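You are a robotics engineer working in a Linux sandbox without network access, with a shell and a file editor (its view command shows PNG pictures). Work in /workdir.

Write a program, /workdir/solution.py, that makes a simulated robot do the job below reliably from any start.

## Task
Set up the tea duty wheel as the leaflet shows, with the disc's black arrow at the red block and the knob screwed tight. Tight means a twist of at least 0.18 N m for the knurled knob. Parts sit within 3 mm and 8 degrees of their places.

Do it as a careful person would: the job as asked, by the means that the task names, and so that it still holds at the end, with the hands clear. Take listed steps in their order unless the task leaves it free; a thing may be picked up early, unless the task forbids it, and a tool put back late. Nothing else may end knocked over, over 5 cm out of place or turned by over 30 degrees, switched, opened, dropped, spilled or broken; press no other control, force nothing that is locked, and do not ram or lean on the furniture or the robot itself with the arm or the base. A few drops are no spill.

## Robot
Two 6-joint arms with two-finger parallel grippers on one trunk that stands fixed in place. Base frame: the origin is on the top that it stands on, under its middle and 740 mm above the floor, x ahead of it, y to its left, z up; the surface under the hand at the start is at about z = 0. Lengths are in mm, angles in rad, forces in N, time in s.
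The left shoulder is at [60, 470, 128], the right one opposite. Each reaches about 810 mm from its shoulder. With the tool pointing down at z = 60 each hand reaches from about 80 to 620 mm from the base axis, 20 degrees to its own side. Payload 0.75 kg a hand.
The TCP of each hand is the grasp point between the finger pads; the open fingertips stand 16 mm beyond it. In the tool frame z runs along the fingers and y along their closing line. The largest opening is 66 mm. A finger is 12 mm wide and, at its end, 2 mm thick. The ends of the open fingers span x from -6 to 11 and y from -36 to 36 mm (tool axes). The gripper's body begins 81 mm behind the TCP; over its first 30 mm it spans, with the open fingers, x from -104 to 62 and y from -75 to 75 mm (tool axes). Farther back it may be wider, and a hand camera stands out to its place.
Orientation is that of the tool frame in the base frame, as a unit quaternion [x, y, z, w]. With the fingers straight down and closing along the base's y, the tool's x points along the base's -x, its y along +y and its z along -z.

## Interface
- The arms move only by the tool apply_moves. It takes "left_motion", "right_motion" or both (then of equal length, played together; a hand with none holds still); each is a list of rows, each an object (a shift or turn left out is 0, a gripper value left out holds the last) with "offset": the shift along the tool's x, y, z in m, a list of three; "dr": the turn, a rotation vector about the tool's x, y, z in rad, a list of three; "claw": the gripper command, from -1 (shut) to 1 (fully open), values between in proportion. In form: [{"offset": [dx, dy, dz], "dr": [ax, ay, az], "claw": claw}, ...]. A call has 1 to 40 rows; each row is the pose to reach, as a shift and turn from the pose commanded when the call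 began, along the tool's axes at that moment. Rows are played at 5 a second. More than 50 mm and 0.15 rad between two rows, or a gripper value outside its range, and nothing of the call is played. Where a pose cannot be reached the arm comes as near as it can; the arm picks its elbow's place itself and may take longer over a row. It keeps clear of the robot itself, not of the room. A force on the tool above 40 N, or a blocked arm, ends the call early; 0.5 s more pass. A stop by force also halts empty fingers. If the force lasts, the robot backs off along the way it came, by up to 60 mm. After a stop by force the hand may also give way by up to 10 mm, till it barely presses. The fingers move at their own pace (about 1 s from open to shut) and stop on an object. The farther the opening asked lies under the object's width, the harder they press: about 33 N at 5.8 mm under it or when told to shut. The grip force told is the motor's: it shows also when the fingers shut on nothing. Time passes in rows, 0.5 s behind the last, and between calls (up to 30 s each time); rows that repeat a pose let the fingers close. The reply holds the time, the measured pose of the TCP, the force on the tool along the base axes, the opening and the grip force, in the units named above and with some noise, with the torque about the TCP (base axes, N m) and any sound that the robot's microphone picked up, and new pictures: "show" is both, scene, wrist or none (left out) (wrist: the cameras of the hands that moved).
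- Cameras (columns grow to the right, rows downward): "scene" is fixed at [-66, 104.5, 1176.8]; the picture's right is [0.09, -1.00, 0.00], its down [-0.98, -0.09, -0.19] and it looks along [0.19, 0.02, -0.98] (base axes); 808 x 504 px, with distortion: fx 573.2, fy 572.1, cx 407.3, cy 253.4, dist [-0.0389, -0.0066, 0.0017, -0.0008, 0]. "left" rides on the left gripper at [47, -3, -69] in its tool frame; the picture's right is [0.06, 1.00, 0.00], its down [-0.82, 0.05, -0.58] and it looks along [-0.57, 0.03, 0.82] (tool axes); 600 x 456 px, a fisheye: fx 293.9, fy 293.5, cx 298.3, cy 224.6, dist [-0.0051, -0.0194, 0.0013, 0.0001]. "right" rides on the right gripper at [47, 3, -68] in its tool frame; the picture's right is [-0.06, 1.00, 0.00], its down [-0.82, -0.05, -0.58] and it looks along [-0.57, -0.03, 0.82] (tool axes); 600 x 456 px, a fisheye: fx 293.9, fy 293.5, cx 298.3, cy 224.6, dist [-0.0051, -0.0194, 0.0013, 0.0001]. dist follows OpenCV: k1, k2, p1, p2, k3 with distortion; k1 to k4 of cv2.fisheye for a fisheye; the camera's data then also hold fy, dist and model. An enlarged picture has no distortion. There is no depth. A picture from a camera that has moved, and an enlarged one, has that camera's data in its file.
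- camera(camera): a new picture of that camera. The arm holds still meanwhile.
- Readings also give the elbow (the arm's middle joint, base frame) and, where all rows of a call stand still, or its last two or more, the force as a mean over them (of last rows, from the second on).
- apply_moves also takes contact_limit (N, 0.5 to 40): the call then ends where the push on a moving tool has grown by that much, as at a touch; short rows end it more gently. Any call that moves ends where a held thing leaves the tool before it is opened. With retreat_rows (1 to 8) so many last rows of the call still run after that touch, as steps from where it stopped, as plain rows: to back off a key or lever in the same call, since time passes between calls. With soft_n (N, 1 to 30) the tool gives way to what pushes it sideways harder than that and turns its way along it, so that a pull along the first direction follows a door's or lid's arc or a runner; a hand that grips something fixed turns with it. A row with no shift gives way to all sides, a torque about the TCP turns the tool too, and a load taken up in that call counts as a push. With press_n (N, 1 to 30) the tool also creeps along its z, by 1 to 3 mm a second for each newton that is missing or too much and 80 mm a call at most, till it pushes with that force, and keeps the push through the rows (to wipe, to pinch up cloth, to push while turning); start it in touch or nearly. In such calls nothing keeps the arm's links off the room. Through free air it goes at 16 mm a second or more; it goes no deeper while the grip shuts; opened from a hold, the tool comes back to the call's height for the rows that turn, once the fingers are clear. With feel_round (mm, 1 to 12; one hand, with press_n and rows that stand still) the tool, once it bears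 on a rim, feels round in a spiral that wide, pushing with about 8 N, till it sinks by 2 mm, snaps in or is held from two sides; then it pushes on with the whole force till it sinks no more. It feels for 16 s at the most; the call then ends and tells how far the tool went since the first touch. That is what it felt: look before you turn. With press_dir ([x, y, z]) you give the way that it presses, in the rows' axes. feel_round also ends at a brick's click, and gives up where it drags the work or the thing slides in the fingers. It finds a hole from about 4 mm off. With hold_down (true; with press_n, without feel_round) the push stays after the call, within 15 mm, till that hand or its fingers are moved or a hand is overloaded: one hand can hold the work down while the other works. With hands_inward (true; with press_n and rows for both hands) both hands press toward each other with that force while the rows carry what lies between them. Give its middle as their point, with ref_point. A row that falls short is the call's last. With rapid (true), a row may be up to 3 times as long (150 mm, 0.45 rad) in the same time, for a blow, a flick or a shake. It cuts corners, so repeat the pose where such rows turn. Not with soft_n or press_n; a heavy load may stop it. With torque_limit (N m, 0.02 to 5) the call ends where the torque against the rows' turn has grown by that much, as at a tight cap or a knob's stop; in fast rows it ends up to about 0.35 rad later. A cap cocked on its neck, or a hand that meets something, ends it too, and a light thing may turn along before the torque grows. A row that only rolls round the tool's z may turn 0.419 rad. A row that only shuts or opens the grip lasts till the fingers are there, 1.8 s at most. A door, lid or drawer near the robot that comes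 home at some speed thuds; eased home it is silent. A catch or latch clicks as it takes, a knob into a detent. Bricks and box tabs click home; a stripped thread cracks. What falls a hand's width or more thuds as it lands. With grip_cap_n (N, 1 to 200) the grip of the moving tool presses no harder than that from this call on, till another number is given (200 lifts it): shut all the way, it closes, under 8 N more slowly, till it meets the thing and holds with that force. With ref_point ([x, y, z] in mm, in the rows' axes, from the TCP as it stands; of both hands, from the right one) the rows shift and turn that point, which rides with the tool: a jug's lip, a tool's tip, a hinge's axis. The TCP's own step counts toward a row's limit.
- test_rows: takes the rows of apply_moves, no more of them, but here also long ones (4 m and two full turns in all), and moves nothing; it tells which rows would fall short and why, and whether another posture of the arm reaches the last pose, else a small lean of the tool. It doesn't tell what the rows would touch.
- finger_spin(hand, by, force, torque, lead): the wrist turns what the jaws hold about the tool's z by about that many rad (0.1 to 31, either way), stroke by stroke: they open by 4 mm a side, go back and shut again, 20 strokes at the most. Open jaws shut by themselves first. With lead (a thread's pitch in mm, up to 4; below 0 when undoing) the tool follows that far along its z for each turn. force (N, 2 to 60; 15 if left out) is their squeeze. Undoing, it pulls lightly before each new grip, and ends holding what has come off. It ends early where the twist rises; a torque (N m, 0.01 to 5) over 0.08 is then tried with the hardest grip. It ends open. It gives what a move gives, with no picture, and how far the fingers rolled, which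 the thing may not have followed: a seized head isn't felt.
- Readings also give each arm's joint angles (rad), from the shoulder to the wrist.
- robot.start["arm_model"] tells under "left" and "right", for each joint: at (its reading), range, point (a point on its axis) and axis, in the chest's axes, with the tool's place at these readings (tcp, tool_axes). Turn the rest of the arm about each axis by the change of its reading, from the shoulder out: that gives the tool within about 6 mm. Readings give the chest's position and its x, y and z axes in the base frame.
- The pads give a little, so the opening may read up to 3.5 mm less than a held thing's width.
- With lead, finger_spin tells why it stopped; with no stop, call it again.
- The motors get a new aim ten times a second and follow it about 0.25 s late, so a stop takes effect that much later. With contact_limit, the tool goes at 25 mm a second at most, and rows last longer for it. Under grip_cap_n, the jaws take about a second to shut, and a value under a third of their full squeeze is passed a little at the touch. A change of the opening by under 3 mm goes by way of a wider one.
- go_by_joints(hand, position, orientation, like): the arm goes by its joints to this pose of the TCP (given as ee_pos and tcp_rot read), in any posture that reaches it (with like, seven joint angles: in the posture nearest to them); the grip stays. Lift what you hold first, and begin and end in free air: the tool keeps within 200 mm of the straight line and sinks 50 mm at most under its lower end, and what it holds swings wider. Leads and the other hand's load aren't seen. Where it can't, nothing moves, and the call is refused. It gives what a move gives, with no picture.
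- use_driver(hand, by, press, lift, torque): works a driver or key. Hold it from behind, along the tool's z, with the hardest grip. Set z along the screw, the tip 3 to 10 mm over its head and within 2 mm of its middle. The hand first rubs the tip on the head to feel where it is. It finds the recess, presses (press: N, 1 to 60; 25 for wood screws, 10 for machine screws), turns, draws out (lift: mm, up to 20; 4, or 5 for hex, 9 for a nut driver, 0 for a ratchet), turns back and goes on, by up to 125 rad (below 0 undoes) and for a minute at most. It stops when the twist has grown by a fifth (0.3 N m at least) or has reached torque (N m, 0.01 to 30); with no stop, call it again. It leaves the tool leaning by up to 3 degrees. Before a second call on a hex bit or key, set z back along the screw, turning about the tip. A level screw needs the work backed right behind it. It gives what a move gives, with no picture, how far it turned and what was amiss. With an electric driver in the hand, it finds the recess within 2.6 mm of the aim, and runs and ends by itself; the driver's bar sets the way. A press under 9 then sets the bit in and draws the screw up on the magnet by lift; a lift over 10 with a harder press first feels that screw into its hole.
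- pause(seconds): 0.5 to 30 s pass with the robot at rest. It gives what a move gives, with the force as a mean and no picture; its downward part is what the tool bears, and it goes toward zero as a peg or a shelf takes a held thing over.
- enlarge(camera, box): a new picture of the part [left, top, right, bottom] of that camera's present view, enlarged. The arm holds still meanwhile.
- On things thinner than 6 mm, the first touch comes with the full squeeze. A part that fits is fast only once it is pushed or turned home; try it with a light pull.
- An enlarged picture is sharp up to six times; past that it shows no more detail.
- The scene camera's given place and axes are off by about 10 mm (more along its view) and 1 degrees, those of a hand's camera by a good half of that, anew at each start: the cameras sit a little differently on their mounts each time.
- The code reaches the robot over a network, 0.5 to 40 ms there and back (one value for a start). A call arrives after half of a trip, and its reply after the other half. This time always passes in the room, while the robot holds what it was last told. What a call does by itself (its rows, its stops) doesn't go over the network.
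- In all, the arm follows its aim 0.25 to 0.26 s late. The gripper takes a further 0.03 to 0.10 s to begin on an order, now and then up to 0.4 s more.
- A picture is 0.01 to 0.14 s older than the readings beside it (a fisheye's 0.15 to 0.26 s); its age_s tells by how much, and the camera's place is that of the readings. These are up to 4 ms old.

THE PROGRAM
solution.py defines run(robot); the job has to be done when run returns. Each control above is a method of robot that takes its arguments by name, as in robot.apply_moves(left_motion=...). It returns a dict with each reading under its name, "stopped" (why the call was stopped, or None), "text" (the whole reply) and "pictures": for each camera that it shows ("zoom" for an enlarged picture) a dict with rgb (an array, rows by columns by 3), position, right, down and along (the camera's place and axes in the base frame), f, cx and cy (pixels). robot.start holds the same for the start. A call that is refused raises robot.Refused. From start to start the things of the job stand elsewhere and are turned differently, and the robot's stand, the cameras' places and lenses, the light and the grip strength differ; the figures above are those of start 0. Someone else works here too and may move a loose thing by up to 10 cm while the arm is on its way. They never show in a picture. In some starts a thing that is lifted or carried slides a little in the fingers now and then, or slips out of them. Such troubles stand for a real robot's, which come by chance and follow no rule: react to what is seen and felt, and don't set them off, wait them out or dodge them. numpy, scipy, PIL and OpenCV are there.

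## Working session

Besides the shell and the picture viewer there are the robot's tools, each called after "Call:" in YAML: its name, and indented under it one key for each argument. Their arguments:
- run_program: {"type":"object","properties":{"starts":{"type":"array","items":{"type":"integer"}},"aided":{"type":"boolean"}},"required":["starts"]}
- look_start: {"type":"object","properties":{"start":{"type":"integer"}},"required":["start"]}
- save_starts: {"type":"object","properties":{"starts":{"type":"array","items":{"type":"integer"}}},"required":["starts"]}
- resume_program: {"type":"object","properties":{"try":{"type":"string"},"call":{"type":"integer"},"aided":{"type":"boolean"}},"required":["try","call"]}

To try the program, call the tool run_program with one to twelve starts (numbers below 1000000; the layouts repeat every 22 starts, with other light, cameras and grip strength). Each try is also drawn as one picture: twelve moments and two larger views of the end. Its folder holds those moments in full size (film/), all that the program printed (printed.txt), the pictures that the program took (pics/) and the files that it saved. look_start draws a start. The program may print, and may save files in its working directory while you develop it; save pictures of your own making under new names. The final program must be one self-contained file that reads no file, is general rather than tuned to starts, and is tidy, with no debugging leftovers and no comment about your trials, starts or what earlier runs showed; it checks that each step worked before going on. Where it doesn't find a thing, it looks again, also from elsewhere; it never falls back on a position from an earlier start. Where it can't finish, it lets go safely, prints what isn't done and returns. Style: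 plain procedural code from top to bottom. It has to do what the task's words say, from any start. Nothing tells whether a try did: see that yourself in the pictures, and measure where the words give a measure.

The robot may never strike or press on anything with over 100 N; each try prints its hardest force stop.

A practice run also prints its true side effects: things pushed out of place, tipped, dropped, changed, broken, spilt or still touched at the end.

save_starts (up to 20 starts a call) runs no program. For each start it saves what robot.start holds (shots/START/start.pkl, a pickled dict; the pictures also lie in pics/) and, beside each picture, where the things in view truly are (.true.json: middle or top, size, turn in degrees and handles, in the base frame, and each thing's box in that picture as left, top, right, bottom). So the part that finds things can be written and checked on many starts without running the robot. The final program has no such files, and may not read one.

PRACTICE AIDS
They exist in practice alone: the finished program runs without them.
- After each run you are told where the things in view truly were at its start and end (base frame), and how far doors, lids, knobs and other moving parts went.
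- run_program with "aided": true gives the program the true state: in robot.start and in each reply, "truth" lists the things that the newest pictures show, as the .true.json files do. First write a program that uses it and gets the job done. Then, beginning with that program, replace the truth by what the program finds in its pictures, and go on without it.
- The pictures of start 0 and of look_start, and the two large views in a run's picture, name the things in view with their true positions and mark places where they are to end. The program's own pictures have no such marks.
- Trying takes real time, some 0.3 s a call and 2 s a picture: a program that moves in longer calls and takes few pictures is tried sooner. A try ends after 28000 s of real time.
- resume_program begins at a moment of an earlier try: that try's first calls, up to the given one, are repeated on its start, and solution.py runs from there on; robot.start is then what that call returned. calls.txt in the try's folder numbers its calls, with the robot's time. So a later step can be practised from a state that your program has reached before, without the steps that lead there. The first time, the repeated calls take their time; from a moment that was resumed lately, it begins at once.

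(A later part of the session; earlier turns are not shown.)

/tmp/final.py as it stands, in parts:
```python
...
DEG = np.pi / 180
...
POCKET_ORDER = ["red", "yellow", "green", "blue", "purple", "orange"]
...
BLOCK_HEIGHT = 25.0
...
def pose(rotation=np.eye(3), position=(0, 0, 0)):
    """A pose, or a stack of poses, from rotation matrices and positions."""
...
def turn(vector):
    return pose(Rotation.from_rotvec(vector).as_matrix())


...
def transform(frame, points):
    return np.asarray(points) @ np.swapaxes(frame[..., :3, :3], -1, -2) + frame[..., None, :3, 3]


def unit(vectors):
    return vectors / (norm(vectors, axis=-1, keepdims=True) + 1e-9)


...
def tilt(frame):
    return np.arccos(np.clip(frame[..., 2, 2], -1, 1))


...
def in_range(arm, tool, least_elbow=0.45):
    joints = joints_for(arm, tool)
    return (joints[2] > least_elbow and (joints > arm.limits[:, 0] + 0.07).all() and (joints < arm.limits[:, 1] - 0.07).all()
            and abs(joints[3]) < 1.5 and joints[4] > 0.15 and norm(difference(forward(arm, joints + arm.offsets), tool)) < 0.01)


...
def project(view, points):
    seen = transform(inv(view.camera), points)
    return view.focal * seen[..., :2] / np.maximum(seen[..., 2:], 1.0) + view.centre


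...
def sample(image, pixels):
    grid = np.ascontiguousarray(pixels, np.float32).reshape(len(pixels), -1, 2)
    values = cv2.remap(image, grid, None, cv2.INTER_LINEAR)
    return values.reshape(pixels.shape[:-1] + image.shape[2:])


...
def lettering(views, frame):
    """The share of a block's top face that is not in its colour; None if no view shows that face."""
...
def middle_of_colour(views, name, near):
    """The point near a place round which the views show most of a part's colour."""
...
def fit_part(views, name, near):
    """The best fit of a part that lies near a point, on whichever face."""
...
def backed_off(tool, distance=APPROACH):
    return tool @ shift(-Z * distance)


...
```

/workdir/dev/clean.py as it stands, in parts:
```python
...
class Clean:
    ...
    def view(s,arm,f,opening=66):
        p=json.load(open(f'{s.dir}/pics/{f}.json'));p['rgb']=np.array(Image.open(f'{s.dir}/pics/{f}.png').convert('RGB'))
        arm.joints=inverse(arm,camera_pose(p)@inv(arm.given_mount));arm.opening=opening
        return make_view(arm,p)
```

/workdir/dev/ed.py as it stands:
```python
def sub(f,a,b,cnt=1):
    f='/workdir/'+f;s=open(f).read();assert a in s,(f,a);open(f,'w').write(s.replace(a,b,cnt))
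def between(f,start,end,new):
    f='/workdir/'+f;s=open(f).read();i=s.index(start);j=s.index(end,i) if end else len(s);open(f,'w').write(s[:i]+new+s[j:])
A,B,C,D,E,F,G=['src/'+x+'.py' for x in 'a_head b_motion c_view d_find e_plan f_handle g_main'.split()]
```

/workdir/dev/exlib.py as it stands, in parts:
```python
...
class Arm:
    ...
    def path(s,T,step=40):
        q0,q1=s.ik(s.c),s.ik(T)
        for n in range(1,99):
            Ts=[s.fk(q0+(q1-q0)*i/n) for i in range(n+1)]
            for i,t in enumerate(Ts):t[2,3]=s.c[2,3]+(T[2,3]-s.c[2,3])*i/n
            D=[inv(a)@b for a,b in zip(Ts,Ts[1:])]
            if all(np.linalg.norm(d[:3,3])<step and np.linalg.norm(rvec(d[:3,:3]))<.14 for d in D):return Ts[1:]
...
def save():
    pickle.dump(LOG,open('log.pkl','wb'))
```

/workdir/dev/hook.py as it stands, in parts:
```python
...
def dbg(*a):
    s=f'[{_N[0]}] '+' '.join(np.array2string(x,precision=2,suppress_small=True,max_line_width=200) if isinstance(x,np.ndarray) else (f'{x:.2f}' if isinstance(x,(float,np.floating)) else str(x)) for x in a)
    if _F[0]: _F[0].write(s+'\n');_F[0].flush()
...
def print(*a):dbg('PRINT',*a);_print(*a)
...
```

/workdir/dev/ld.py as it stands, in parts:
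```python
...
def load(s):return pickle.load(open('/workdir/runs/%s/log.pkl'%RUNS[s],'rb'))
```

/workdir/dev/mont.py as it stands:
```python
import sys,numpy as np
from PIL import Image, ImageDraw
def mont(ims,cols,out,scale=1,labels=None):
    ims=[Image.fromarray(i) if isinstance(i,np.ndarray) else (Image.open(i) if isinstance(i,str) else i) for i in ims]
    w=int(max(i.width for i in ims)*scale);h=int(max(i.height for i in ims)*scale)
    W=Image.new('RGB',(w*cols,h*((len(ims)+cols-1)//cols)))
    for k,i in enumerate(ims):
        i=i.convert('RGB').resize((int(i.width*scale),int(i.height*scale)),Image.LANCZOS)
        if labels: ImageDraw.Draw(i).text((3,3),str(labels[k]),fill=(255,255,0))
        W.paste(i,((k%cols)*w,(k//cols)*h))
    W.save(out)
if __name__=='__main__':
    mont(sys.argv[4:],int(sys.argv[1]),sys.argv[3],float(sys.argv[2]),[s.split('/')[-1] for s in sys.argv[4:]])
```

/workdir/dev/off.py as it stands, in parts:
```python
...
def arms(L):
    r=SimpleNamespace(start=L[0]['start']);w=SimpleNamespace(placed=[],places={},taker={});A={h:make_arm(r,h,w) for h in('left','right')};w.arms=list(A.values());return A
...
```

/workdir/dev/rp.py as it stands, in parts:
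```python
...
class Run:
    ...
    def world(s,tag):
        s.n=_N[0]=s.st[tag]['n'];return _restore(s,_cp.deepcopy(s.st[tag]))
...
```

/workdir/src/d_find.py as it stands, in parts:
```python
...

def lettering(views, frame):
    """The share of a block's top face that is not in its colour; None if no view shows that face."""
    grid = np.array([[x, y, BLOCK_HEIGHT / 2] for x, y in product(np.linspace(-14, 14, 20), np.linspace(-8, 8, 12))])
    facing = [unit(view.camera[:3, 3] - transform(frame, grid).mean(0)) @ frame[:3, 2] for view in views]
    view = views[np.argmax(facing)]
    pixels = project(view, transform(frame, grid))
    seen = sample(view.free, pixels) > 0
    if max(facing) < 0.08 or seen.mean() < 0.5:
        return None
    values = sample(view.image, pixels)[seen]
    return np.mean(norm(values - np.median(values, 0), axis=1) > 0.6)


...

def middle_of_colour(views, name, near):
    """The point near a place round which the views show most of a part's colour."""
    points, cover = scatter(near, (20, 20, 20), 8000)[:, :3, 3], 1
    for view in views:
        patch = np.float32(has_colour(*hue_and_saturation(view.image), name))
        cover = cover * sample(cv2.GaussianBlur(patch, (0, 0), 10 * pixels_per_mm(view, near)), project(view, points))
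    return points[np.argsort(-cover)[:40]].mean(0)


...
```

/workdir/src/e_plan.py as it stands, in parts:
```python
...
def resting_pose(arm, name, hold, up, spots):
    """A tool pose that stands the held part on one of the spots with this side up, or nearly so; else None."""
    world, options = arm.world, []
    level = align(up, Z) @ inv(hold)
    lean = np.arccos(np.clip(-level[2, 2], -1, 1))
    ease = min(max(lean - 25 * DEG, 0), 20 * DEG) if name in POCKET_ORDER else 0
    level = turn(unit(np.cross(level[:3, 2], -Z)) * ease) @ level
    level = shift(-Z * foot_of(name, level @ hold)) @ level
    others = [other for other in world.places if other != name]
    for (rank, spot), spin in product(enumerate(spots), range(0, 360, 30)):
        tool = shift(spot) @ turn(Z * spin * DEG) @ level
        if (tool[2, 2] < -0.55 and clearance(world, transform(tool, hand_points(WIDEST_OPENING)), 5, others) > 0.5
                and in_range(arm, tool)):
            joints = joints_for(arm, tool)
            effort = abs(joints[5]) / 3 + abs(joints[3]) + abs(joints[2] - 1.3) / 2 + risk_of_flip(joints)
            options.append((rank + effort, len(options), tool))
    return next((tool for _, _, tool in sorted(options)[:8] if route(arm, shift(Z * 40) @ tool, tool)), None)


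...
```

```bash
cd /workdir; cat > /tmp/ev.py <<'E'
import pickle,numpy as np,cv2
from numpy.linalg import norm
from PIL import Image,ImageDraw
D=pickle.load(open('/tmp/faces0.pkl','rb'))+pickle.load(open('/tmp/faces1.pkl','rb'))
def old(d):
    v=d['values'][d['seen']];return np.mean(norm(v-np.median(v,0),axis=1)>.6)
def new(d,th):
    v=d['values'];s=d['seen']
    o=[]
    bend=norm(v[:,2:]+v[:,:-2]-2*v[:,1:-1],axis=2)[s[:,2:]&s[:,:-2]]
    return np.mean(bend>th)
def q(d):
    v=d['values'];s=d['seen']
    return np.quantile(norm(v[:,2:]+v[:,:-2]-2*v[:,1:-1],axis=2)[s[:,2:]&s[:,:-2]],.85)
for d in D:d['old']=old(d);d['q']=q(d)
flat=[d for d in D if d['tilt']<40 or d['tilt']>140]
T=[d for d in flat if d['face']=='top' and d['tilt']<40];P=[d for d in flat if d['face'] in('long','short') or d['tilt']>140]
print(len(T),len(P))
for k in('old','q'):
    print(k,'top',np.round(np.quantile([d[k] for d in T],[0,.01,.03,.1,.5]),3),'plain',np.round(np.quantile([d[k] for d in P],[.5,.9,.97,.99,1]),3))
D.sort(key=lambda d:d['q'])
S=[d for d in D if .06<d['q']<.6 or (d['old']>.1)!=(d['q']>.2)]
print(len(S));S=S[:108]
im=Image.new('RGB',(12*118,9*92),'white');dr=ImageDraw.Draw(im)
for i,d in enumerate(S):
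    x,y=i%12*118,i//12*92
    im.paste(Image.fromarray(np.clip(np.exp(d['values'])-8,0,255).astype(np.uint8)).resize((116,68),Image.NEAREST),(x,y))
    dr.text((x,y+68),f"q{d['q']:.2f} o{d['old']:.2f} f{d['facing']:.2f}\n{d['face']} t{d['tilt']:.0f}",fill='black',spacing=0)
im.save('/tmp/m.png')
E
python3 /tmp/ev.py
```

```text
440 272
old top [0.024 0.178 0.275 0.365 0.426] plain [0.    0.    0.006 0.072 0.178]
q top [0.586 0.645 0.746 0.899 1.37 ] plain [0.113 0.197 0.237 0.291 0.317]
263
```

View /tmp/m.png

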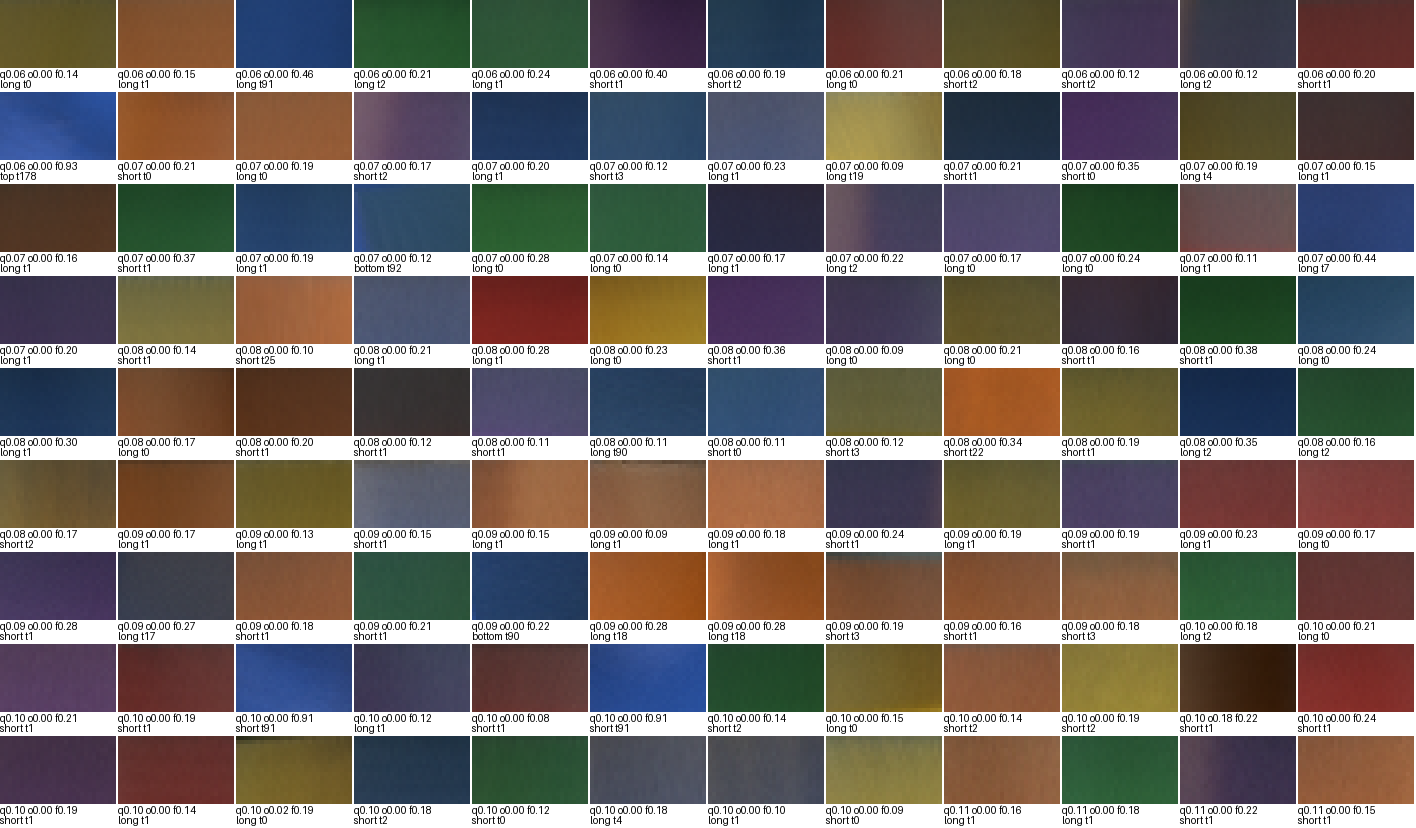

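```bash
cd /workdir; cat > /tmp/t.py <<'E'
exec(open('/workdir/dev/clean.py').read())
C=Clean('038',200);arm=C.w.arms[1]
V=[C.view(arm,f) for f in('428_zoom','432_zoom')]
fit=fit_part(V,'purple',np.array([320,386,20.]));fr=fit.pose if fit.pose[2,2]>0 else fit.pose@turn(Y*np.pi)
gx,gy=np.meshgrid(np.linspace(-14,14,29),np.linspace(-8,8,17));g=np.c_[gx.ravel(),gy.ravel(),np.full(gx.size,12.5)]
pickle.dump((V,fr,[dict(values=sample(v.image,project(v,transform(fr,g))).reshape(17,29,3),seen=np.ones((17,29),bool)) for v in V]),open('/tmp/g200.pkl','wb'))
E
./py /tmp/t.py >/dev/null; cat > /tmp/ev2.py <<'E'
import pickle,numpy as np,cv2
from numpy.linalg import norm
np.set_printoptions(precision=3,suppress=True,linewidth=200)
D=pickle.load(open('/tmp/faces0.pkl','rb'))+pickle.load(open('/tmp/faces1.pkl','rb'));G=pickle.load(open('/tmp/g200.pkl','rb'))[2]
def band(d,a,b,qq):
    v=d['values'];s=d['seen']
    f=norm(cv2.GaussianBlur(v,(0,0),a)-cv2.GaussianBlur(v,(0,0),b),axis=2)
    return np.quantile(f[s],qq)
def dd(d,k,qq,bl):
    v=cv2.blur(d['values'],(1,bl));s=d['seen']
    return np.quantile(norm(v[:,2*k:]+v[:,:-2*k]-2*v[:,k:-k],axis=2)[s[:,2*k:]&s[:,:-2*k]],qq)
flat=[d for d in D if d['tilt']<40 or d['tilt']>140]
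T=[d for d in flat if d['face']=='top' and d['tilt']<40];P=[d for d in flat if d['face'] in('long','short') or d['tilt']>140]
S=[d for d in D if 40<d['tilt']<140 and d['face'] in('top','bottom')]
for nm,f in [('band .6 1.5 .7',lambda d:band(d,.6,1.5,.7)),('band .8 2 .7',lambda d:band(d,.8,2,.7)),('band .8 2 .5',lambda d:band(d,.8,2,.5)),('dd1 .85 1',lambda d:dd(d,1,.85,1)),('dd2 .75 3',lambda d:dd(d,2,.75,3)),('dd2 .6 3',lambda d:dd(d,2,.6,3))]:
    t=np.array([f(d) for d in T]);p=np.array([f(d) for d in P])
    print(nm,'top',np.quantile(t,[0,.01,.1,.5]),'plain',np.quantile(p,[.5,.9,.99,1]),'200:',np.array([f(d) for d in G]))
    print('     side',np.sort([f(d) for d in S]))
print(np.mean([d['seen'].all() for d in T]))
E
python3 /tmp/ev2.py
```

```text
band .6 1.5 .7 top [0.145 0.166 0.211 0.315] plain [0.017 0.028 0.038 0.044] 200: [0.139 0.193]
     side [0.008 0.009 0.01  0.011 0.016 0.016 0.016 0.021 0.022 0.267 0.298]
band .8 2 .7 top [0.151 0.165 0.212 0.289] plain [0.015 0.025 0.035 0.045] 200: [0.146 0.209]
     side [0.009 0.009 0.01  0.011 0.013 0.013 0.015 0.016 0.02  0.253 0.301]
band .8 2 .5 top [0.111 0.117 0.151 0.21 ] plain [0.01  0.017 0.023 0.028] 200: [0.1  0.15]
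     side [0.006 0.006 0.007 0.008 0.009 0.009 0.009 0.011 0.016 0.193 0.198]
dd1 .85 1 top [0.586 0.645 0.899 1.37 ] plain [0.113 0.197 0.291 0.317] 200: [0.599 0.93 ]
     side [0.04  0.041 0.044 0.046 0.072 0.092 0.126 0.138 0.165 0.663 0.845]
dd2 .75 3 top [0.561 0.651 0.87  1.238] plain [0.068 0.12  0.168 0.216] 200: [0.522 0.889]
     side [0.028 0.028 0.03  0.033 0.054 0.063 0.077 0.077 0.082 0.979 1.057]
dd2 .6 3 top [0.369 0.442 0.587 0.839] plain [0.052 0.093 0.125 0.155] 200: [0.347 0.576]
     side [0.02  0.022 0.023 0.024 0.041 0.042 0.051 0.056 0.066 0.771 0.779]
0.9977272727272727
```

```bash
cd /workdir; cat > /tmp/e3.py <<'E'
from ed import *
between(D,'def lettering(','def middle_of_colour(','''def has_lettering(views, frame):
    """Whether a block's top face shows sharp detail, unlike shade or glare; None if no view shows that face."""
    grid = transform(frame, [[x, y, BLOCK_HEIGHT / 2] for y, x in product(range(-8, 9), range(-14, 15))])
    facing = [unit(view.camera[:3, 3] - grid.mean(0)) @ frame[:3, 2] for view in views]
    view = views[np.argmax(facing)]
    pixels = project(view, grid).reshape(17, 29, 2)
    face, seen = sample(view.image, pixels), sample(view.free, pixels) > 0
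    if max(facing) < 0.08 or seen.mean() < 0.5:
        return None
    detail = norm(cv2.GaussianBlur(face, (0, 0), 0.8) - cv2.GaussianBlur(face, (0, 0), 2), axis=2)
    return np.median(detail[seen]) > 0.055


def label_side_out(views, frame):
    """A block's outline fits either way up; this is the way with the label on its top face."""
    flipped = frame @ turn(Y * np.pi)
    if frame[2, 2] < flipped[2, 2]:
        frame, flipped = flipped, frame
    on_top = has_lettering(views, frame)
    if on_top is not None:
        return frame if on_top else flipped
    return flipped if has_lettering(views, flipped) else frame


''')
sub(E,'''                and in_range(arm, tool)):
            joints''','''                and in_range(arm, tool) and in_range(arm, backed_off(tool))):
            joints''')
E
./py /tmp/e3.py; grep -n "lettering" src/*.py; cat > /tmp/t.py <<'E'
exec(open('/workdir/dev/rp.py').read())
import re
_F[0]=None;print=_print
V,fr,_=pickle.load(open('/tmp/g200.pkl','rb'))
print('200:',[round(tilt(fit_part(V,'purple',np.array(n,float)).pose)/DEG) for n in([320,386,20],[316,380,20],[325,390,20])])
# every recorded block that lay on its side or label-down, and some upright ones
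k=0
for d in sorted(sum([glob.glob(f'/workdir/runs/{r}_start*') for r in('032','034')],[])):
    R=None
    for l in open(d+'/dbg.txt'):
        m=re.match(r'\[(\d+)\] fit_part (\w+) ([\d.]+) \d+ \[(.*?)\] near \[(.*?)\] tilt ([\d.]+)',l)
        if not m or m[2] not in POCKET_ORDER or float(m[3])<.55:continue
        k+=1;t=float(m[6])
        if t<40 and k%12:continue
        if R is None:R=Run(os.path.basename(d));w=R.world('cal')
        n=int(m[1]);V=[R.view(w,j) for j in [j for j in R.pics if j<=n][-2:]]
        if (k%2)!=int(sys.argv[1]):continue
        f=fit_part(V,m[2],np.array(m[5].split(),float));print(os.path.basename(d),n,m[2],'was',t,'now',round(tilt(f.pose)/DEG,1),round(f.share,2),flush=True)
E
export OMP_NUM_THREADS=1 OPENBLAS_NUM_THREADS=1; time (timeout 200 ./py /tmp/t.py 0 & timeout 200 ./py /tmp/t.py 1; wait)
```

```text
src/d_find.py:26:def has_lettering(views, frame):
src/d_find.py:44:    on_top = has_lettering(views, frame)
src/d_find.py:47:    return flipped if has_lettering(views, flipped) else frame
200: [0, 0, 0]
032_start135 267 red was 0.97 now 1.0 0.89
032_start136 298 yellow was 91.56 now 91.6 0.8
200: [0, 0, 0]
032_start136 329 yellow was 91.06 now 91.1 0.82
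032_start136 461 orange was 0.41 now 0.4 0.87
032_start136 643 blue was 90.36 now 90.4 0.84
032_start141 725 purple was 1.1 now 1.1 0.68
032_start141 859 blue was 91.49 now 91.5 0.84
032_start145 1086 blue was 0.82 now 0.8 0.82
032_start141 894 blue was 89.97 now 89.9 0.84
032_start145 1169 blue was 177.63 now 177.6 0.82
032_start147 583 blue was 179.39 now 179.4 0.83
032_start145 1201 blue was 91.47 now 91.5 0.8
034_start154 414 blue was 92.31 now 92.3 0.7
032_start147 613 blue was 90.96 now 91.0 0.76
032_start150 264 red was 0.84 now 0.8 0.87
034_start154 449 blue was 91.76 now 91.7 0.73
034_start158 363 purple was 0.97 now 1.0 0.8
034_start160 318 orange was 0.87 now 0.9 0.82
034_start162 259 red was 0.57 now 0.6 0.79
034_start165 264 red was 1.49 now 1.5 0.88
034_start168 160 green was 0.26 now 0.3 0.82
034_start173 685 blue was 35.71 now 35.7 0.91
real	1m30.314s
user	2m24.829s
sys	0m5.351s
```

```bash
cd /workdir; cp solution.py /tmp/solution_038.py; cat src/*.py > solution.py; cp -r src /tmp/src_039; cp solution.py /tmp/final.py; python3 /tmp/lint.py
```

```text
unused ['run'] dup []
undefined top z
undefined top x
undefined top y
undefined top index
lines 1785 longest 136 False False
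[]
```

Call:
run_program:
  starts: [209,210,211,212,213,214,215,216,218,219,222,227]

```text
start 209: the program ran to its end; ended at 1431 s after 926 calls; force stops 0; side effects: none; picture: runs/040_start209/film.png
truly, at the start (base frame, mm): wheel base middle [215.0, 20.0, 43.0], turned -90.0 degrees; red name block middle [230.0, 185.0, 23.0], turned -82.0 degrees; yellow name block middle [138.0, 291.0, 23.0], turned 85.0 degrees; green name block middle [287.0, 208.0, 23.0], turned 101.0 degrees; blue name block middle [66.0, 162.0, 13.0], turned -19.0 degrees; purple name block middle [209.0, 398.0, 20.0], turned -152.0 degrees; orange name block middle [80.0, 310.0, 17.0], turned -102.0 degrees; black spacer middle [95.0, -133.0, 13.0], turned -160.0 degrees; duty disc middle [274.0, -194.0, 19.0], turned 16.0 degrees; pink washer middle [-31.0, -208.0, 5.0], turned -89.0 degrees; knurled knob middle [187.0, -308.0, 19.0], turned -62.0 degrees; teal work board middle [270.0, 20.0, 5.0], turned -90.0 degrees; tea duty wheel leaflet middle [543.0, 420.0, 133.0], turned -90.0 degrees
truly, at the end (base frame, mm): wheel base middle [215.0, 21.0, 43.0], turned -90.0 degrees; red name block middle [136.0, 21.0, 30.0], turned -90.0 degrees; yellow name block middle [176.0, -47.0, 30.0], turned -30.0 degrees; green name block middle [254.0, -47.0, 30.0], turned 30.0 degrees; blue name block middle [294.0, 21.0, 30.0], turned 90.0 degrees; purple name block middle [255.0, 89.0, 30.0], turned 150.0 degrees; orange name block middle [176.0, 89.0, 30.0], turned -150.0 degrees; black spacer middle [216.0, 21.0, 31.0], turned 101.0 degrees; duty disc middle [215.0, 22.0, 45.0], turned -92.0 degrees; pink washer middle [215.0, 21.0, 58.0],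 turned -163.0 degrees; knurled knob middle [215.0, 21.0, 71.0], turned -70.0 degrees; tea duty wheel leaflet middle [543.0, 420.0, 133.0], turned -90.0 degrees
The wheel is set up.

start 210: the program ran to its end; ended at 1365 s after 893 calls; force stops 0; side effects: none; picture: runs/040_start210/film.png
truly, at the start (base frame, mm): wheel base middle [215.0, 20.0, 43.0], turned -90.0 degrees; red name block middle [235.0, 204.0, 23.0], turned -65.0 degrees; yellow name block middle [169.0, 313.0, 23.0], turned 99.0 degrees; green name block middle [262.0, 279.0, 23.0], turned 161.0 degrees; blue name block middle [47.0, 190.0, 13.0], turned -23.0 degrees; purple name block middle [248.0, 377.0, 23.0], turned 90.0 degrees; orange name block middle [81.0, 346.0, 17.0], turned 105.0 degrees; black spacer middle [59.0, -251.0, 5.0], turned 65.0 degrees; duty disc middle [274.0, -202.0, 19.0], turned 42.0 degrees; pink washer middle [65.0, -143.0, 5.0], turned 42.0 degrees; knurled knob middle [139.0, -345.0, 19.0], turned -171.0 degrees; tea duty wheel leaflet middle [543.0, 420.0, 133.0], turned -90.0 degrees
truly, at the end (base frame, mm): wheel base middle [215.0, 21.0, 43.0], turned -90.0 degrees; red name block middle [136.0, 22.0, 30.0], turned -89.0 degrees; yellow name block middle [176.0, -47.0, 30.0], turned -31.0 degrees; green name block middle [255.0, -47.0, 30.0], turned 30.0 degrees; blue name block middle [294.0, 21.0, 30.0], turned 90.0 degrees; purple name block middle [255.0, 89.0, 30.0], turned 150.0 degrees; orange name block middle [176.0, 89.0, 30.0], turned -150.0 degrees; duty disc middle [215.0, 22.0, 45.0], turned -91.0 degrees; pink washer middle [216.0, 21.0, 58.0], turned 2.0 degrees; knurled knob middle [215.0,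 21.0, 71.0], turned 162.0 degrees; tea duty wheel leaflet middle [543.0, 420.0, 133.0], turned -90.0 degrees
The wheel is set up.

start 211: the program ran to its end; ended at 1540 s after 1248 calls; force stops 0; side effects: none; picture: runs/040_start211/film.png
truly, at the start (base frame, mm): wheel base middle [203.0, 35.0, 43.0], turned -90.0 degrees; red name block middle [241.0, 184.0, 23.0], turned 75.0 degrees; yellow name block middle [169.0, 284.0, 23.0], turned 103.0 degrees; green name block middle [321.0, 320.0, 23.0], turned 0.0 degrees; blue name block middle [121.0, 194.0, 23.0], turned 126.0 degrees; purple name block middle [191.0, 399.0, 23.0], turned -88.0 degrees; orange name block middle [90.0, 351.0, 23.0], turned 33.0 degrees; black spacer middle [102.0, -287.0, 15.0], turned 62.0 degrees; duty disc middle [254.0, -168.0, 19.0], turned -127.0 degrees; knurled knob middle [196.0, -306.0, 19.0], turned -84.0 degrees; tea duty wheel leaflet middle [543.0, 420.0, 133.0], turned -90.0 degrees; teal work board middle [258.0, 35.0, 5.0], turned -90.0 degrees
truly, at the end (base frame, mm): wheel base middle [202.0, 35.0, 43.0], turned -90.0 degrees; red name block middle [124.0, 34.0, 30.0], turned -90.0 degrees; yellow name block middle [164.0, -34.0, 30.0], turned -30.0 degrees; green name block middle [243.0, -34.0, 30.0], turned 30.0 degrees; blue name block middle [281.0, 35.0, 30.0], turned 90.0 degrees; purple name block middle [242.0, 103.0, 30.0], turned 150.0 degrees; orange name block middle [163.0, 103.0, 30.0], turned -150.0 degrees; duty disc middle [203.0, 34.0, 45.0], turned -92.0 degrees; pink washer middle [202.0, 35.0, 58.0], turned -58.0 degrees; knurled knob middle [202.0, 35.0, 71.0], turned -95.0 degrees; tea duty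 wheel leaflet middle [543.0, 420.0, 133.0], turned -90.0 degrees
The wheel is set up.

start 212: the program ran to its end; ended at 1399 s after 922 calls; force stops 0; side effects: none; picture: runs/040_start212/film.png
truly, at the start (base frame, mm): wheel base middle [215.0, 20.0, 43.0], turned -90.0 degrees; red name block middle [259.0, 155.0, 23.0], turned -176.0 degrees; yellow name block middle [83.0, 204.0, 17.0], turned 104.0 degrees; green name block middle [254.0, 258.0, 23.0], turned 163.0 degrees; blue name block middle [150.0, 185.0, 23.0], turned -95.0 degrees; purple name block middle [202.0, 381.0, 23.0], turned 39.0 degrees; orange name block middle [161.0, 310.0, 23.0], turned 98.0 degrees; black spacer middle [-47.0, -191.0, 5.0], turned -26.0 degrees; duty disc middle [259.0, -265.0, 19.0], turned -102.0 degrees; pink washer middle [222.0, -142.0, 15.0], turned 132.0 degrees; knurled knob middle [90.0, -311.0, 12.0], turned -156.0 degrees; teal work board middle [270.0, 20.0, 5.0], turned -90.0 degrees; tea duty wheel leaflet middle [543.0, 420.0, 133.0], turned -90.0 degrees
truly, at the end (base frame, mm): wheel base middle [214.0, 15.0, 43.0], turned -91.0 degrees; red name block middle [135.0, 17.0, 30.0], turned -91.0 degrees; yellow name block middle [172.0, -53.0, 30.0], turned -32.0 degrees; green name block middle [251.0, -54.0, 30.0], turned 28.0 degrees; blue name block middle [292.0, 13.0, 30.0], turned 88.0 degrees; purple name block middle [254.0, 82.0, 30.0], turned 149.0 degrees; orange name block middle [176.0, 84.0, 30.0], turned -152.0 degrees; duty disc middle [213.0, 15.0, 45.0], turned -94.0 degrees; pink washer middle [213.0, 15.0, 58.0], turned 126.0 degrees; knurled knob middle [214.0, 15.0, 71.0], turned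 -109.0 degrees; tea duty wheel leaflet middle [543.0, 420.0, 133.0], turned -90.0 degrees
The wheel is set up.

start 213: the program ran to its end; ended at 1365 s after 870 calls; force stops 0; side effects: none; picture: runs/040_start213/film.png
truly, at the start (base frame, mm): wheel base middle [215.0, 20.0, 43.0], turned -90.0 degrees; red name block middle [230.0, 185.0, 23.0], turned -82.0 degrees; yellow name block middle [129.0, 244.0, 23.0], turned -138.0 degrees; green name block middle [269.0, 293.0, 23.0], turned 127.0 degrees; blue name block middle [52.0, 212.0, 13.0], turned -149.0 degrees; purple name block middle [166.0, 313.0, 23.0], turned 8.0 degrees; orange name block middle [67.0, 316.0, 13.0], turned -79.0 degrees; black spacer middle [19.0, -163.0, 5.0], turned -154.0 degrees; duty disc middle [226.0, -243.0, 19.0], turned 77.0 degrees; pink washer middle [161.0, -344.0, 15.0], turned -168.0 degrees; knurled knob middle [65.0, -322.0, 9.0], turned 53.0 degrees; tea duty wheel leaflet middle [543.0, 420.0, 133.0], turned -90.0 degrees; teal work board middle [270.0, 20.0, 5.0], turned -90.0 degrees
truly, at the end (base frame, mm): wheel base middle [214.0, 19.0, 43.0], turned -90.0 degrees; red name block middle [135.0, 19.0, 30.0], turned -89.0 degrees; yellow name block middle [175.0, -50.0, 30.0], turned -30.0 degrees; green name block middle [254.0, -49.0, 30.0], turned 30.0 degrees; blue name block middle [294.0, 19.0, 30.0], turned 90.0 degrees; purple name block middle [254.0, 87.0, 30.0], turned 150.0 degrees; orange name block middle [175.0, 88.0, 30.0], turned -150.0 degrees; duty disc middle [215.0, 19.0, 45.0], turned -91.0 degrees; pink washer middle [214.0, 19.0, 58.0], turned -157.0 degrees; knurled knob middle [214.0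, 19.0, 71.0], turned 18.0 degrees; tea duty wheel leaflet middle [543.0, 420.0, 133.0], turned -90.0 degrees
knob: the arrow cannot be made out
The wheel is set up.

start 214: the program ran to its end; ended at 1533 s after 993 calls; force stops 0; side effects: none; picture: runs/040_start214/film.png
truly, at the start (base frame, mm): wheel base middle [215.0, 20.0, 43.0], turned -90.0 degrees; red name block middle [230.0, 185.0, 23.0], turned -82.0 degrees; yellow name block middle [53.0, 273.0, 13.0], turned -2.0 degrees; green name block middle [230.0, 270.0, 23.0], turned -75.0 degrees; blue name block middle [121.0, 174.0, 23.0], turned 1.0 degrees; purple name block middle [234.0, 402.0, 18.0], turned -18.0 degrees; orange name block middle [145.0, 315.0, 23.0], turned -27.0 degrees; black spacer middle [67.0, -293.0, 5.0], turned 89.0 degrees; duty disc middle [241.0, -224.0, 19.0], turned 102.0 degrees; pink washer middle [101.0, -211.0, 15.0], turned 23.0 degrees; knurled knob middle [211.0, -333.0, 19.0], turned 51.0 degrees; teal work board middle [270.0, 20.0, 5.0], turned -90.0 degrees; tea duty wheel leaflet middle [543.0, 420.0, 133.0], turned -90.0 degrees
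truly, at the end (base frame, mm): wheel base middle [213.0, 16.0, 43.0], turned -91.0 degrees; red name block middle [134.0, 17.0, 30.0], turned -90.0 degrees; yellow name block middle [173.0, -53.0, 30.0], turned -30.0 degrees; green name block middle [251.0, -53.0, 30.0], turned 30.0 degrees; blue name block middle [292.0, 15.0, 30.0], turned 89.0 degrees; purple name block middle [253.0, 83.0, 30.0], turned 149.0 degrees; orange name block middle [174.0, 85.0, 30.0], turned -150.0 degrees; duty disc middle [213.0, 16.0, 45.0], turned -92.0 degrees; pink washer middle [212.0, 16.0, 58.0], turned -9.0 degrees; knurled knob middle [213.0, 16.0, 71.0], turned 50.0 degrees; tea duty wheel leaflet middle [543.0, 420.0, 133.0], turned -90.0 degrees
disc: it sticks on the way down
The wheel is set up.

start 215: the program ran to its end; ended at 1318 s after 877 calls; force stops 0; side effects: none; picture: runs/040_start215/film.png
truly, at the start (base frame, mm): wheel base middle [215.0, 20.0, 43.0], turned -90.0 degrees; red name block middle [231.0, 172.0, 23.0], turned 28.0 degrees; yellow name block middle [139.0, 241.0, 23.0], turned 176.0 degrees; green name block middle [230.0, 270.0, 23.0], turned -75.0 degrees; blue name block middle [44.0, 216.0, 13.0], turned 136.0 degrees; purple name block middle [334.0, 295.0, 23.0], turned 134.0 degrees; orange name block middle [188.0, 366.0, 23.0], turned -117.0 degrees; black spacer middle [241.0, -319.0, 15.0], turned -173.0 degrees; duty disc middle [235.0, -195.0, 19.0], turned 25.0 degrees; pink washer middle [128.0, -159.0, 15.0], turned -13.0 degrees; knurled knob middle [36.0, -251.0, 9.0], turned 112.0 degrees; teal work board middle [270.0, 20.0, 5.0], turned -90.0 degrees; tea duty wheel leaflet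 middle [543.0, 420.0, 133.0], turned -90.0 degrees
truly, at the end (base frame, mm): wheel base middle [215.0, 20.0, 43.0], turned -90.0 degrees; red name block middle [136.0, 20.0, 30.0], turned -90.0 degrees; yellow name block middle [175.0, -48.0, 30.0], turned -30.0 degrees; green name block middle [254.0, -49.0, 30.0], turned 30.0 degrees; blue name block middle [293.0, 20.0, 30.0], turned 90.0 degrees; purple name block middle [255.0, 89.0, 30.0], turned 150.0 degrees; orange name block middle [175.0, 89.0, 30.0], turned -150.0 degrees; duty disc middle [214.0, 20.0, 45.0], turned -92.0 degrees; pink washer middle [215.0, 20.0, 58.0], turned -35.0 degrees; knurled knob middle [215.0, 20.0, 71.0], turned 43.0 degrees; tea duty wheel leaflet middle [543.0, 420.0, 133.0], turned -90.0 degrees
The wheel is set up.

start 216: the program ran to its end; ended at 1437 s after 931 calls; force stops 0; side effects: none; picture: runs/040_start216/film.png
truly, at the start (base frame, mm): wheel base middle [215.0, 20.0, 43.0], turned -90.0 degrees; red name block middle [261.0, 233.0, 23.0], turned 170.0 degrees; yellow name block middle [162.0, 281.0, 23.0], turned 168.0 degrees; green name block middle [306.0, 280.0, 23.0], turned -179.0 degrees; blue name block middle [163.0, 169.0, 23.0], turned 169.0 degrees; purple name block middle [303.0, 387.0, 23.0], turned -88.0 degrees; orange name block middle [150.0, 353.0, 23.0], turned -80.0 degrees; duty disc middle [235.0, -195.0, 19.0], turned 25.0 degrees; pink washer middle [47.0, -121.0, 5.0], turned -36.0 degrees; knurled knob middle [36.0, -266.0, 9.0], turned -29.0 degrees; tea duty wheel leaflet middle [543.0, 420.0, 133.0], turned -90.0 degrees; teal work board middle [270.0, 20.0, 5.0], turned -90.0 degrees
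truly, at the end (base frame, mm): wheel base middle [215.0, 21.0, 43.0], turned -90.0 degrees; red name block middle [136.0, 22.0, 30.0], turned -90.0 degrees; yellow name block middle [176.0, -47.0, 30.0], turned -30.0 degrees; green name block middle [254.0, -47.0, 30.0], turned 30.0 degrees; blue name block middle [294.0, 21.0, 30.0], turned 90.0 degrees; purple name block middle [255.0, 89.0, 30.0], turned 150.0 degrees; orange name block middle [176.0, 90.0, 30.0], turned -150.0 degrees; black spacer middle [216.0, 21.0, 31.0], turned 120.0 degrees; duty disc middle [215.0, 21.0, 45.0], turned -93.0 degrees; pink washer middle [216.0, 21.0, 58.0], turned -60.0 degrees; knurled knob middle [215.0, 21.0, 71.0], turned -71.0 degrees; tea duty wheel leaflet middle [543.0, 420.0, 133.0], turned -90.0 degrees
disc: it is no longer where it was
The wheel is set up.

start 218: the program ran to its end; ended at 1489 s after 1021 calls; force stops 0; side effects: none; picture: runs/040_start218/film.png
truly, at the start (base frame, mm): wheel base middle [215.0, 20.0, 43.0], turned -90.0 degrees; red name block middle [230.0, 185.0, 23.0], turned -82.0 degrees; yellow name block middle [66.0, 337.0, 13.0], turned -24.0 degrees; green name block middle [230.0, 270.0, 23.0], turned -75.0 degrees; purple name block middle [207.0, 363.0, 23.0], turned 102.0 degrees; orange name block middle [150.0, 353.0, 23.0], turned -80.0 degrees; black spacer middle [-24.0, -145.0, 5.0], turned 69.0 degrees; duty disc middle [268.0, -191.0, 19.0], turned 28.0 degrees; pink washer middle [27.0, -248.0, 5.0], turned 166.0 degrees; knurled knob middle [44.0, -294.0, 9.0], turned 109.0 degrees; tea duty wheel leaflet middle [543.0, 420.0, 133.0], turned -90.0 degrees
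truly, at the end (base frame, mm): wheel base middle [215.0, 21.0, 43.0], turned -90.0 degrees; red name block middle [136.0, 22.0, 30.0], turned -90.0 degrees; yellow name block middle [176.0, -47.0, 30.0], turned -30.0 degrees; green name block middle [255.0, -47.0, 30.0], turned 30.0 degrees; blue name block middle [294.0, 22.0, 30.0], turned 90.0 degrees; purple name block middle [255.0, 90.0, 30.0], turned 150.0 degrees; orange name block middle [176.0, 90.0, 30.0], turned -150.0 degrees; duty disc middle [215.0, 21.0, 45.0], turned -93.0 degrees; pink washer middle [215.0, 21.0, 58.0], turned 127.0 degrees; knurled knob middle [215.0, 21.0, 71.0], turned 73.0 degrees; tea duty wheel leaflet middle [543.0, 420.0, 133.0], turned -90.0 degrees
The wheel is set up.

start 219: the program ran to its end; ended at 1503 s after 1059 calls; force stops 0; side effects: none; picture: runs/040_start219/film.png
truly, at the start (base frame, mm): wheel base middle [215.0, 20.0, 43.0], turned -90.0 degrees; red name block middle [209.0, 230.0, 23.0], turned 81.0 degrees; yellow name block middle [150.0, 270.0, 23.0], turned -102.0 degrees; green name block middle [311.0, 305.0, 23.0], turned -93.0 degrees; blue name block middle [104.0, 200.0, 23.0], turned 2.0 degrees; purple name block middle [252.0, 376.0, 23.0], turned 24.0 degrees; orange name block middle [74.0, 340.0, 17.0], turned 145.0 degrees; black spacer middle [137.0, -248.0, 15.0], turned 173.0 degrees; duty disc middle [262.0, -240.0, 19.0], turned -127.0 degrees; pink washer middle [146.0, -118.0, 15.0], turned 57.0 degrees; knurled knob middle [78.0, -258.0, 9.0], turned 0.0 degrees; teal work board middle [270.0, 20.0, 5.0], turned -90.0 degrees; tea duty wheel leaflet middle [543.0, 420.0, 133.0], turned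 -90.0 degrees
truly, at the end (base frame, mm): wheel base middle [214.0, 18.0, 43.0], turned -90.0 degrees; red name block middle [135.0, 18.0, 30.0], turned -90.0 degrees; yellow name block middle [175.0, -50.0, 30.0], turned -29.0 degrees; green name block middle [254.0, -49.0, 30.0], turned 30.0 degrees; blue name block middle [293.0, 19.0, 30.0], turned 90.0 degrees; purple name block middle [253.0, 87.0, 30.0], turned 151.0 degrees; orange name block middle [174.0, 86.0, 30.0], turned -150.0 degrees; black spacer middle [214.0, 18.0, 31.0], turned 169.0 degrees; duty disc middle [214.0, 19.0, 45.0], turned -91.0 degrees; pink washer middle [214.0, 18.0, 58.0], turned 44.0 degrees; knurled knob middle [214.0, 18.0, 71.0], turned 8.0 degrees; tea duty wheel leaflet middle [543.0, 420.0, 133.0], turned -90.0 degrees
red: it is no longer where it was
The wheel is set up.

start 222: the program ran to its end; ended at 1336 s after 839 calls; force stops 0; side effects: none; picture: runs/040_start222/film.png
truly, at the start (base frame, mm): wheel base middle [215.0, 20.0, 43.0], turned -90.0 degrees; red name block middle [230.0, 185.0, 23.0], turned -82.0 degrees; yellow name block middle [180.0, 255.0, 23.0], turned 89.0 degrees; green name block middle [303.0, 209.0, 23.0], turned 38.0 degrees; blue name block middle [132.0, 170.0, 23.0], turned 75.0 degrees; purple name block middle [320.0, 386.0, 23.0], turned 29.0 degrees; orange name block middle [156.0, 335.0, 23.0], turned -80.0 degrees; black spacer middle [10.0, -169.0, 5.0], turned -142.0 degrees; duty disc middle [250.0, -210.0, 19.0], turned 131.0 degrees; pink washer middle [64.0, -89.0, 5.0], turned 170.0 degrees; knurled knob middle [142.0, -323.0, 19.0], turned 93.0 degrees; teal work board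 middle [270.0, 20.0, 5.0], turned -90.0 degrees; tea duty wheel leaflet middle [543.0, 420.0, 133.0], turned -90.0 degrees
truly, at the end (base frame, mm): wheel base middle [215.0, 20.0, 43.0], turned -90.0 degrees; red name block middle [136.0, 20.0, 30.0], turned -89.0 degrees; yellow name block middle [176.0, -48.0, 30.0], turned -30.0 degrees; green name block middle [254.0, -47.0, 30.0], turned 30.0 degrees; blue name block middle [294.0, 21.0, 30.0], turned 90.0 degrees; purple name block middle [254.0, 88.0, 30.0], turned 150.0 degrees; orange name block middle [176.0, 89.0, 30.0], turned -150.0 degrees; duty disc middle [215.0, 20.0, 45.0], turned -92.0 degrees; pink washer middle [215.0, 20.0, 58.0], turned 132.0 degrees; knurled knob middle [215.0, 20.0, 71.0], turned 92.0 degrees; tea duty wheel leaflet middle [543.0, 420.0, 133.0], turned -90.0 degrees
The wheel is set up.

start 227: the program ran to its end; ended at 1496 s after 1208 calls; force stops 0; side effects: none; picture: runs/040_start227/film.png
truly, at the start (base frame, mm): wheel base middle [202.0, -17.0, 43.0], turned 2.0 degrees; red name block middle [244.0, 168.0, 23.0], turned -138.0 degrees; yellow name block middle [212.0, 267.0, 23.0], turned -128.0 degrees; green name block middle [319.0, 274.0, 23.0], turned 110.0 degrees; blue name block middle [172.0, 203.0, 23.0], turned -176.0 degrees; purple name block middle [309.0, 366.0, 23.0], turned 1.0 degrees; orange name block middle [180.0, 403.0, 19.0], turned -128.0 degrees; black spacer middle [33.0, -168.0, 5.0], turned 109.0 degrees; duty disc middle [255.0, -227.0, 19.0], turned -74.0 degrees; pink washer middle [117.0, -170.0, 15.0], turned 16.0 degrees; knurled knob middle [127.0, -301.0, 19.0], turned -42.0 degrees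; teal work board middle [270.0, 20.0, 5.0], turned -90.0 degrees; tea duty wheel leaflet middle [543.0, 420.0, 133.0], turned -90.0 degrees
truly, at the end (base frame, mm): wheel base middle [201.0, -19.0, 43.0], turned 3.0 degrees; red name block middle [131.0, 18.0, 30.0], turned -117.0 degrees; yellow name block middle [134.0, -61.0, 30.0], turned -57.0 degrees; green name block middle [205.0, -98.0, 30.0], turned 2.0 degrees; blue name block middle [271.0, -55.0, 30.0], turned 62.0 degrees; purple name block middle [268.0, 24.0, 30.0], turned 122.0 degrees; orange name block middle [197.0, 60.0, 30.0], turned -177.0 degrees; black spacer middle [202.0, -19.0, 31.0], turned 98.0 degrees; duty disc middle [201.0, -19.0, 45.0], turned -120.0 degrees; pink washer middle [201.0, -18.0, 58.0], turned -10.0 degrees; knurled knob middle [201.0, -19.0, 71.0], turned -60.0 degrees; tea duty wheel leaflet middle [543.0, 420.0, 133.0], turned -90.0 degrees
orange: the left arm stopped: stopped in row 7 (left hand): the held thing left the tool; the commanded pose is now the measured one
The wheel is set up.
```

```bash
cd /workdir; python3 - <<'E'
import glob,os
from PIL import Image,ImageDraw
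im=Image.new('RGB',(4*420,3*320))
for i,d in enumerate(sorted(glob.glob('runs/040_start*'))):
    F=sorted([f for f in glob.glob(d+'/pics/*.png') if 'zoom' not in f],key=lambda f:int(os.path.basename(f).split('_')[0]))
    t=Image.open(F[-1]).convert('RGB').crop((60,0,540,366)).resize((420,320));ImageDraw.Draw(t).text((4,4),d[-3:],fill='yellow');im.paste(t,(i%4*420,i//4*320))
im.save('/tmp/ends.png')
E
cmp solution.py runs/040_start227/solution.py && echo same; grep -n "open(\|dbg\|pickle\|truth" solution.py; rm -rf __pycache__
```

```text
same
```

View /tmp/ends.png

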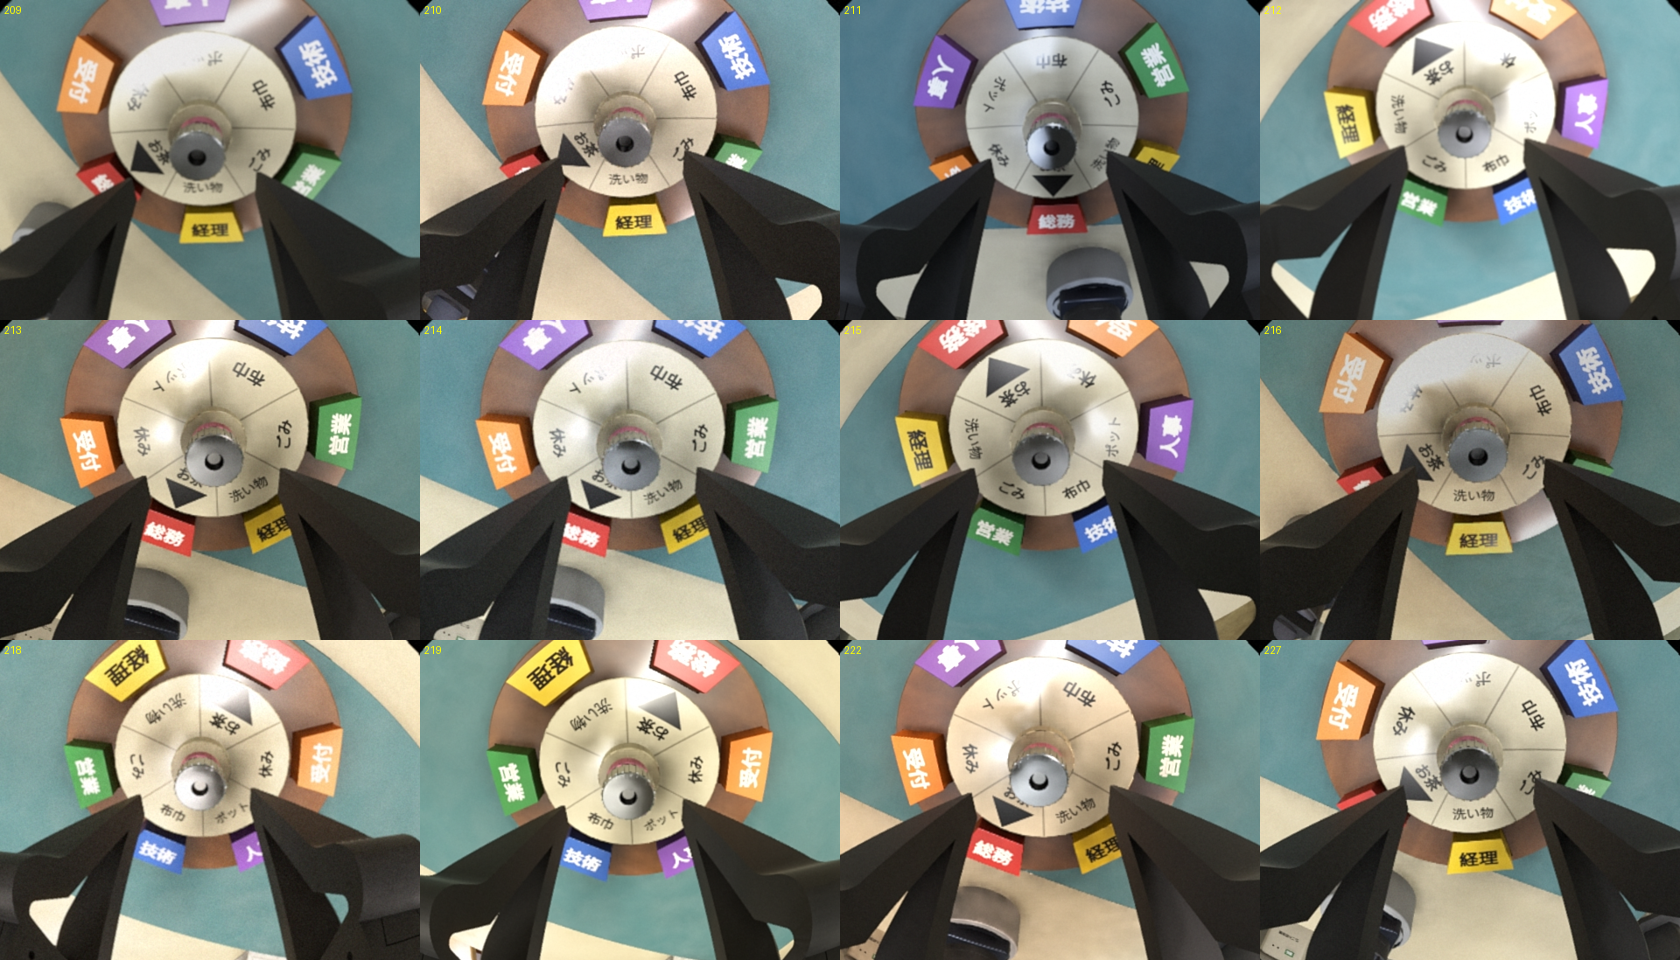

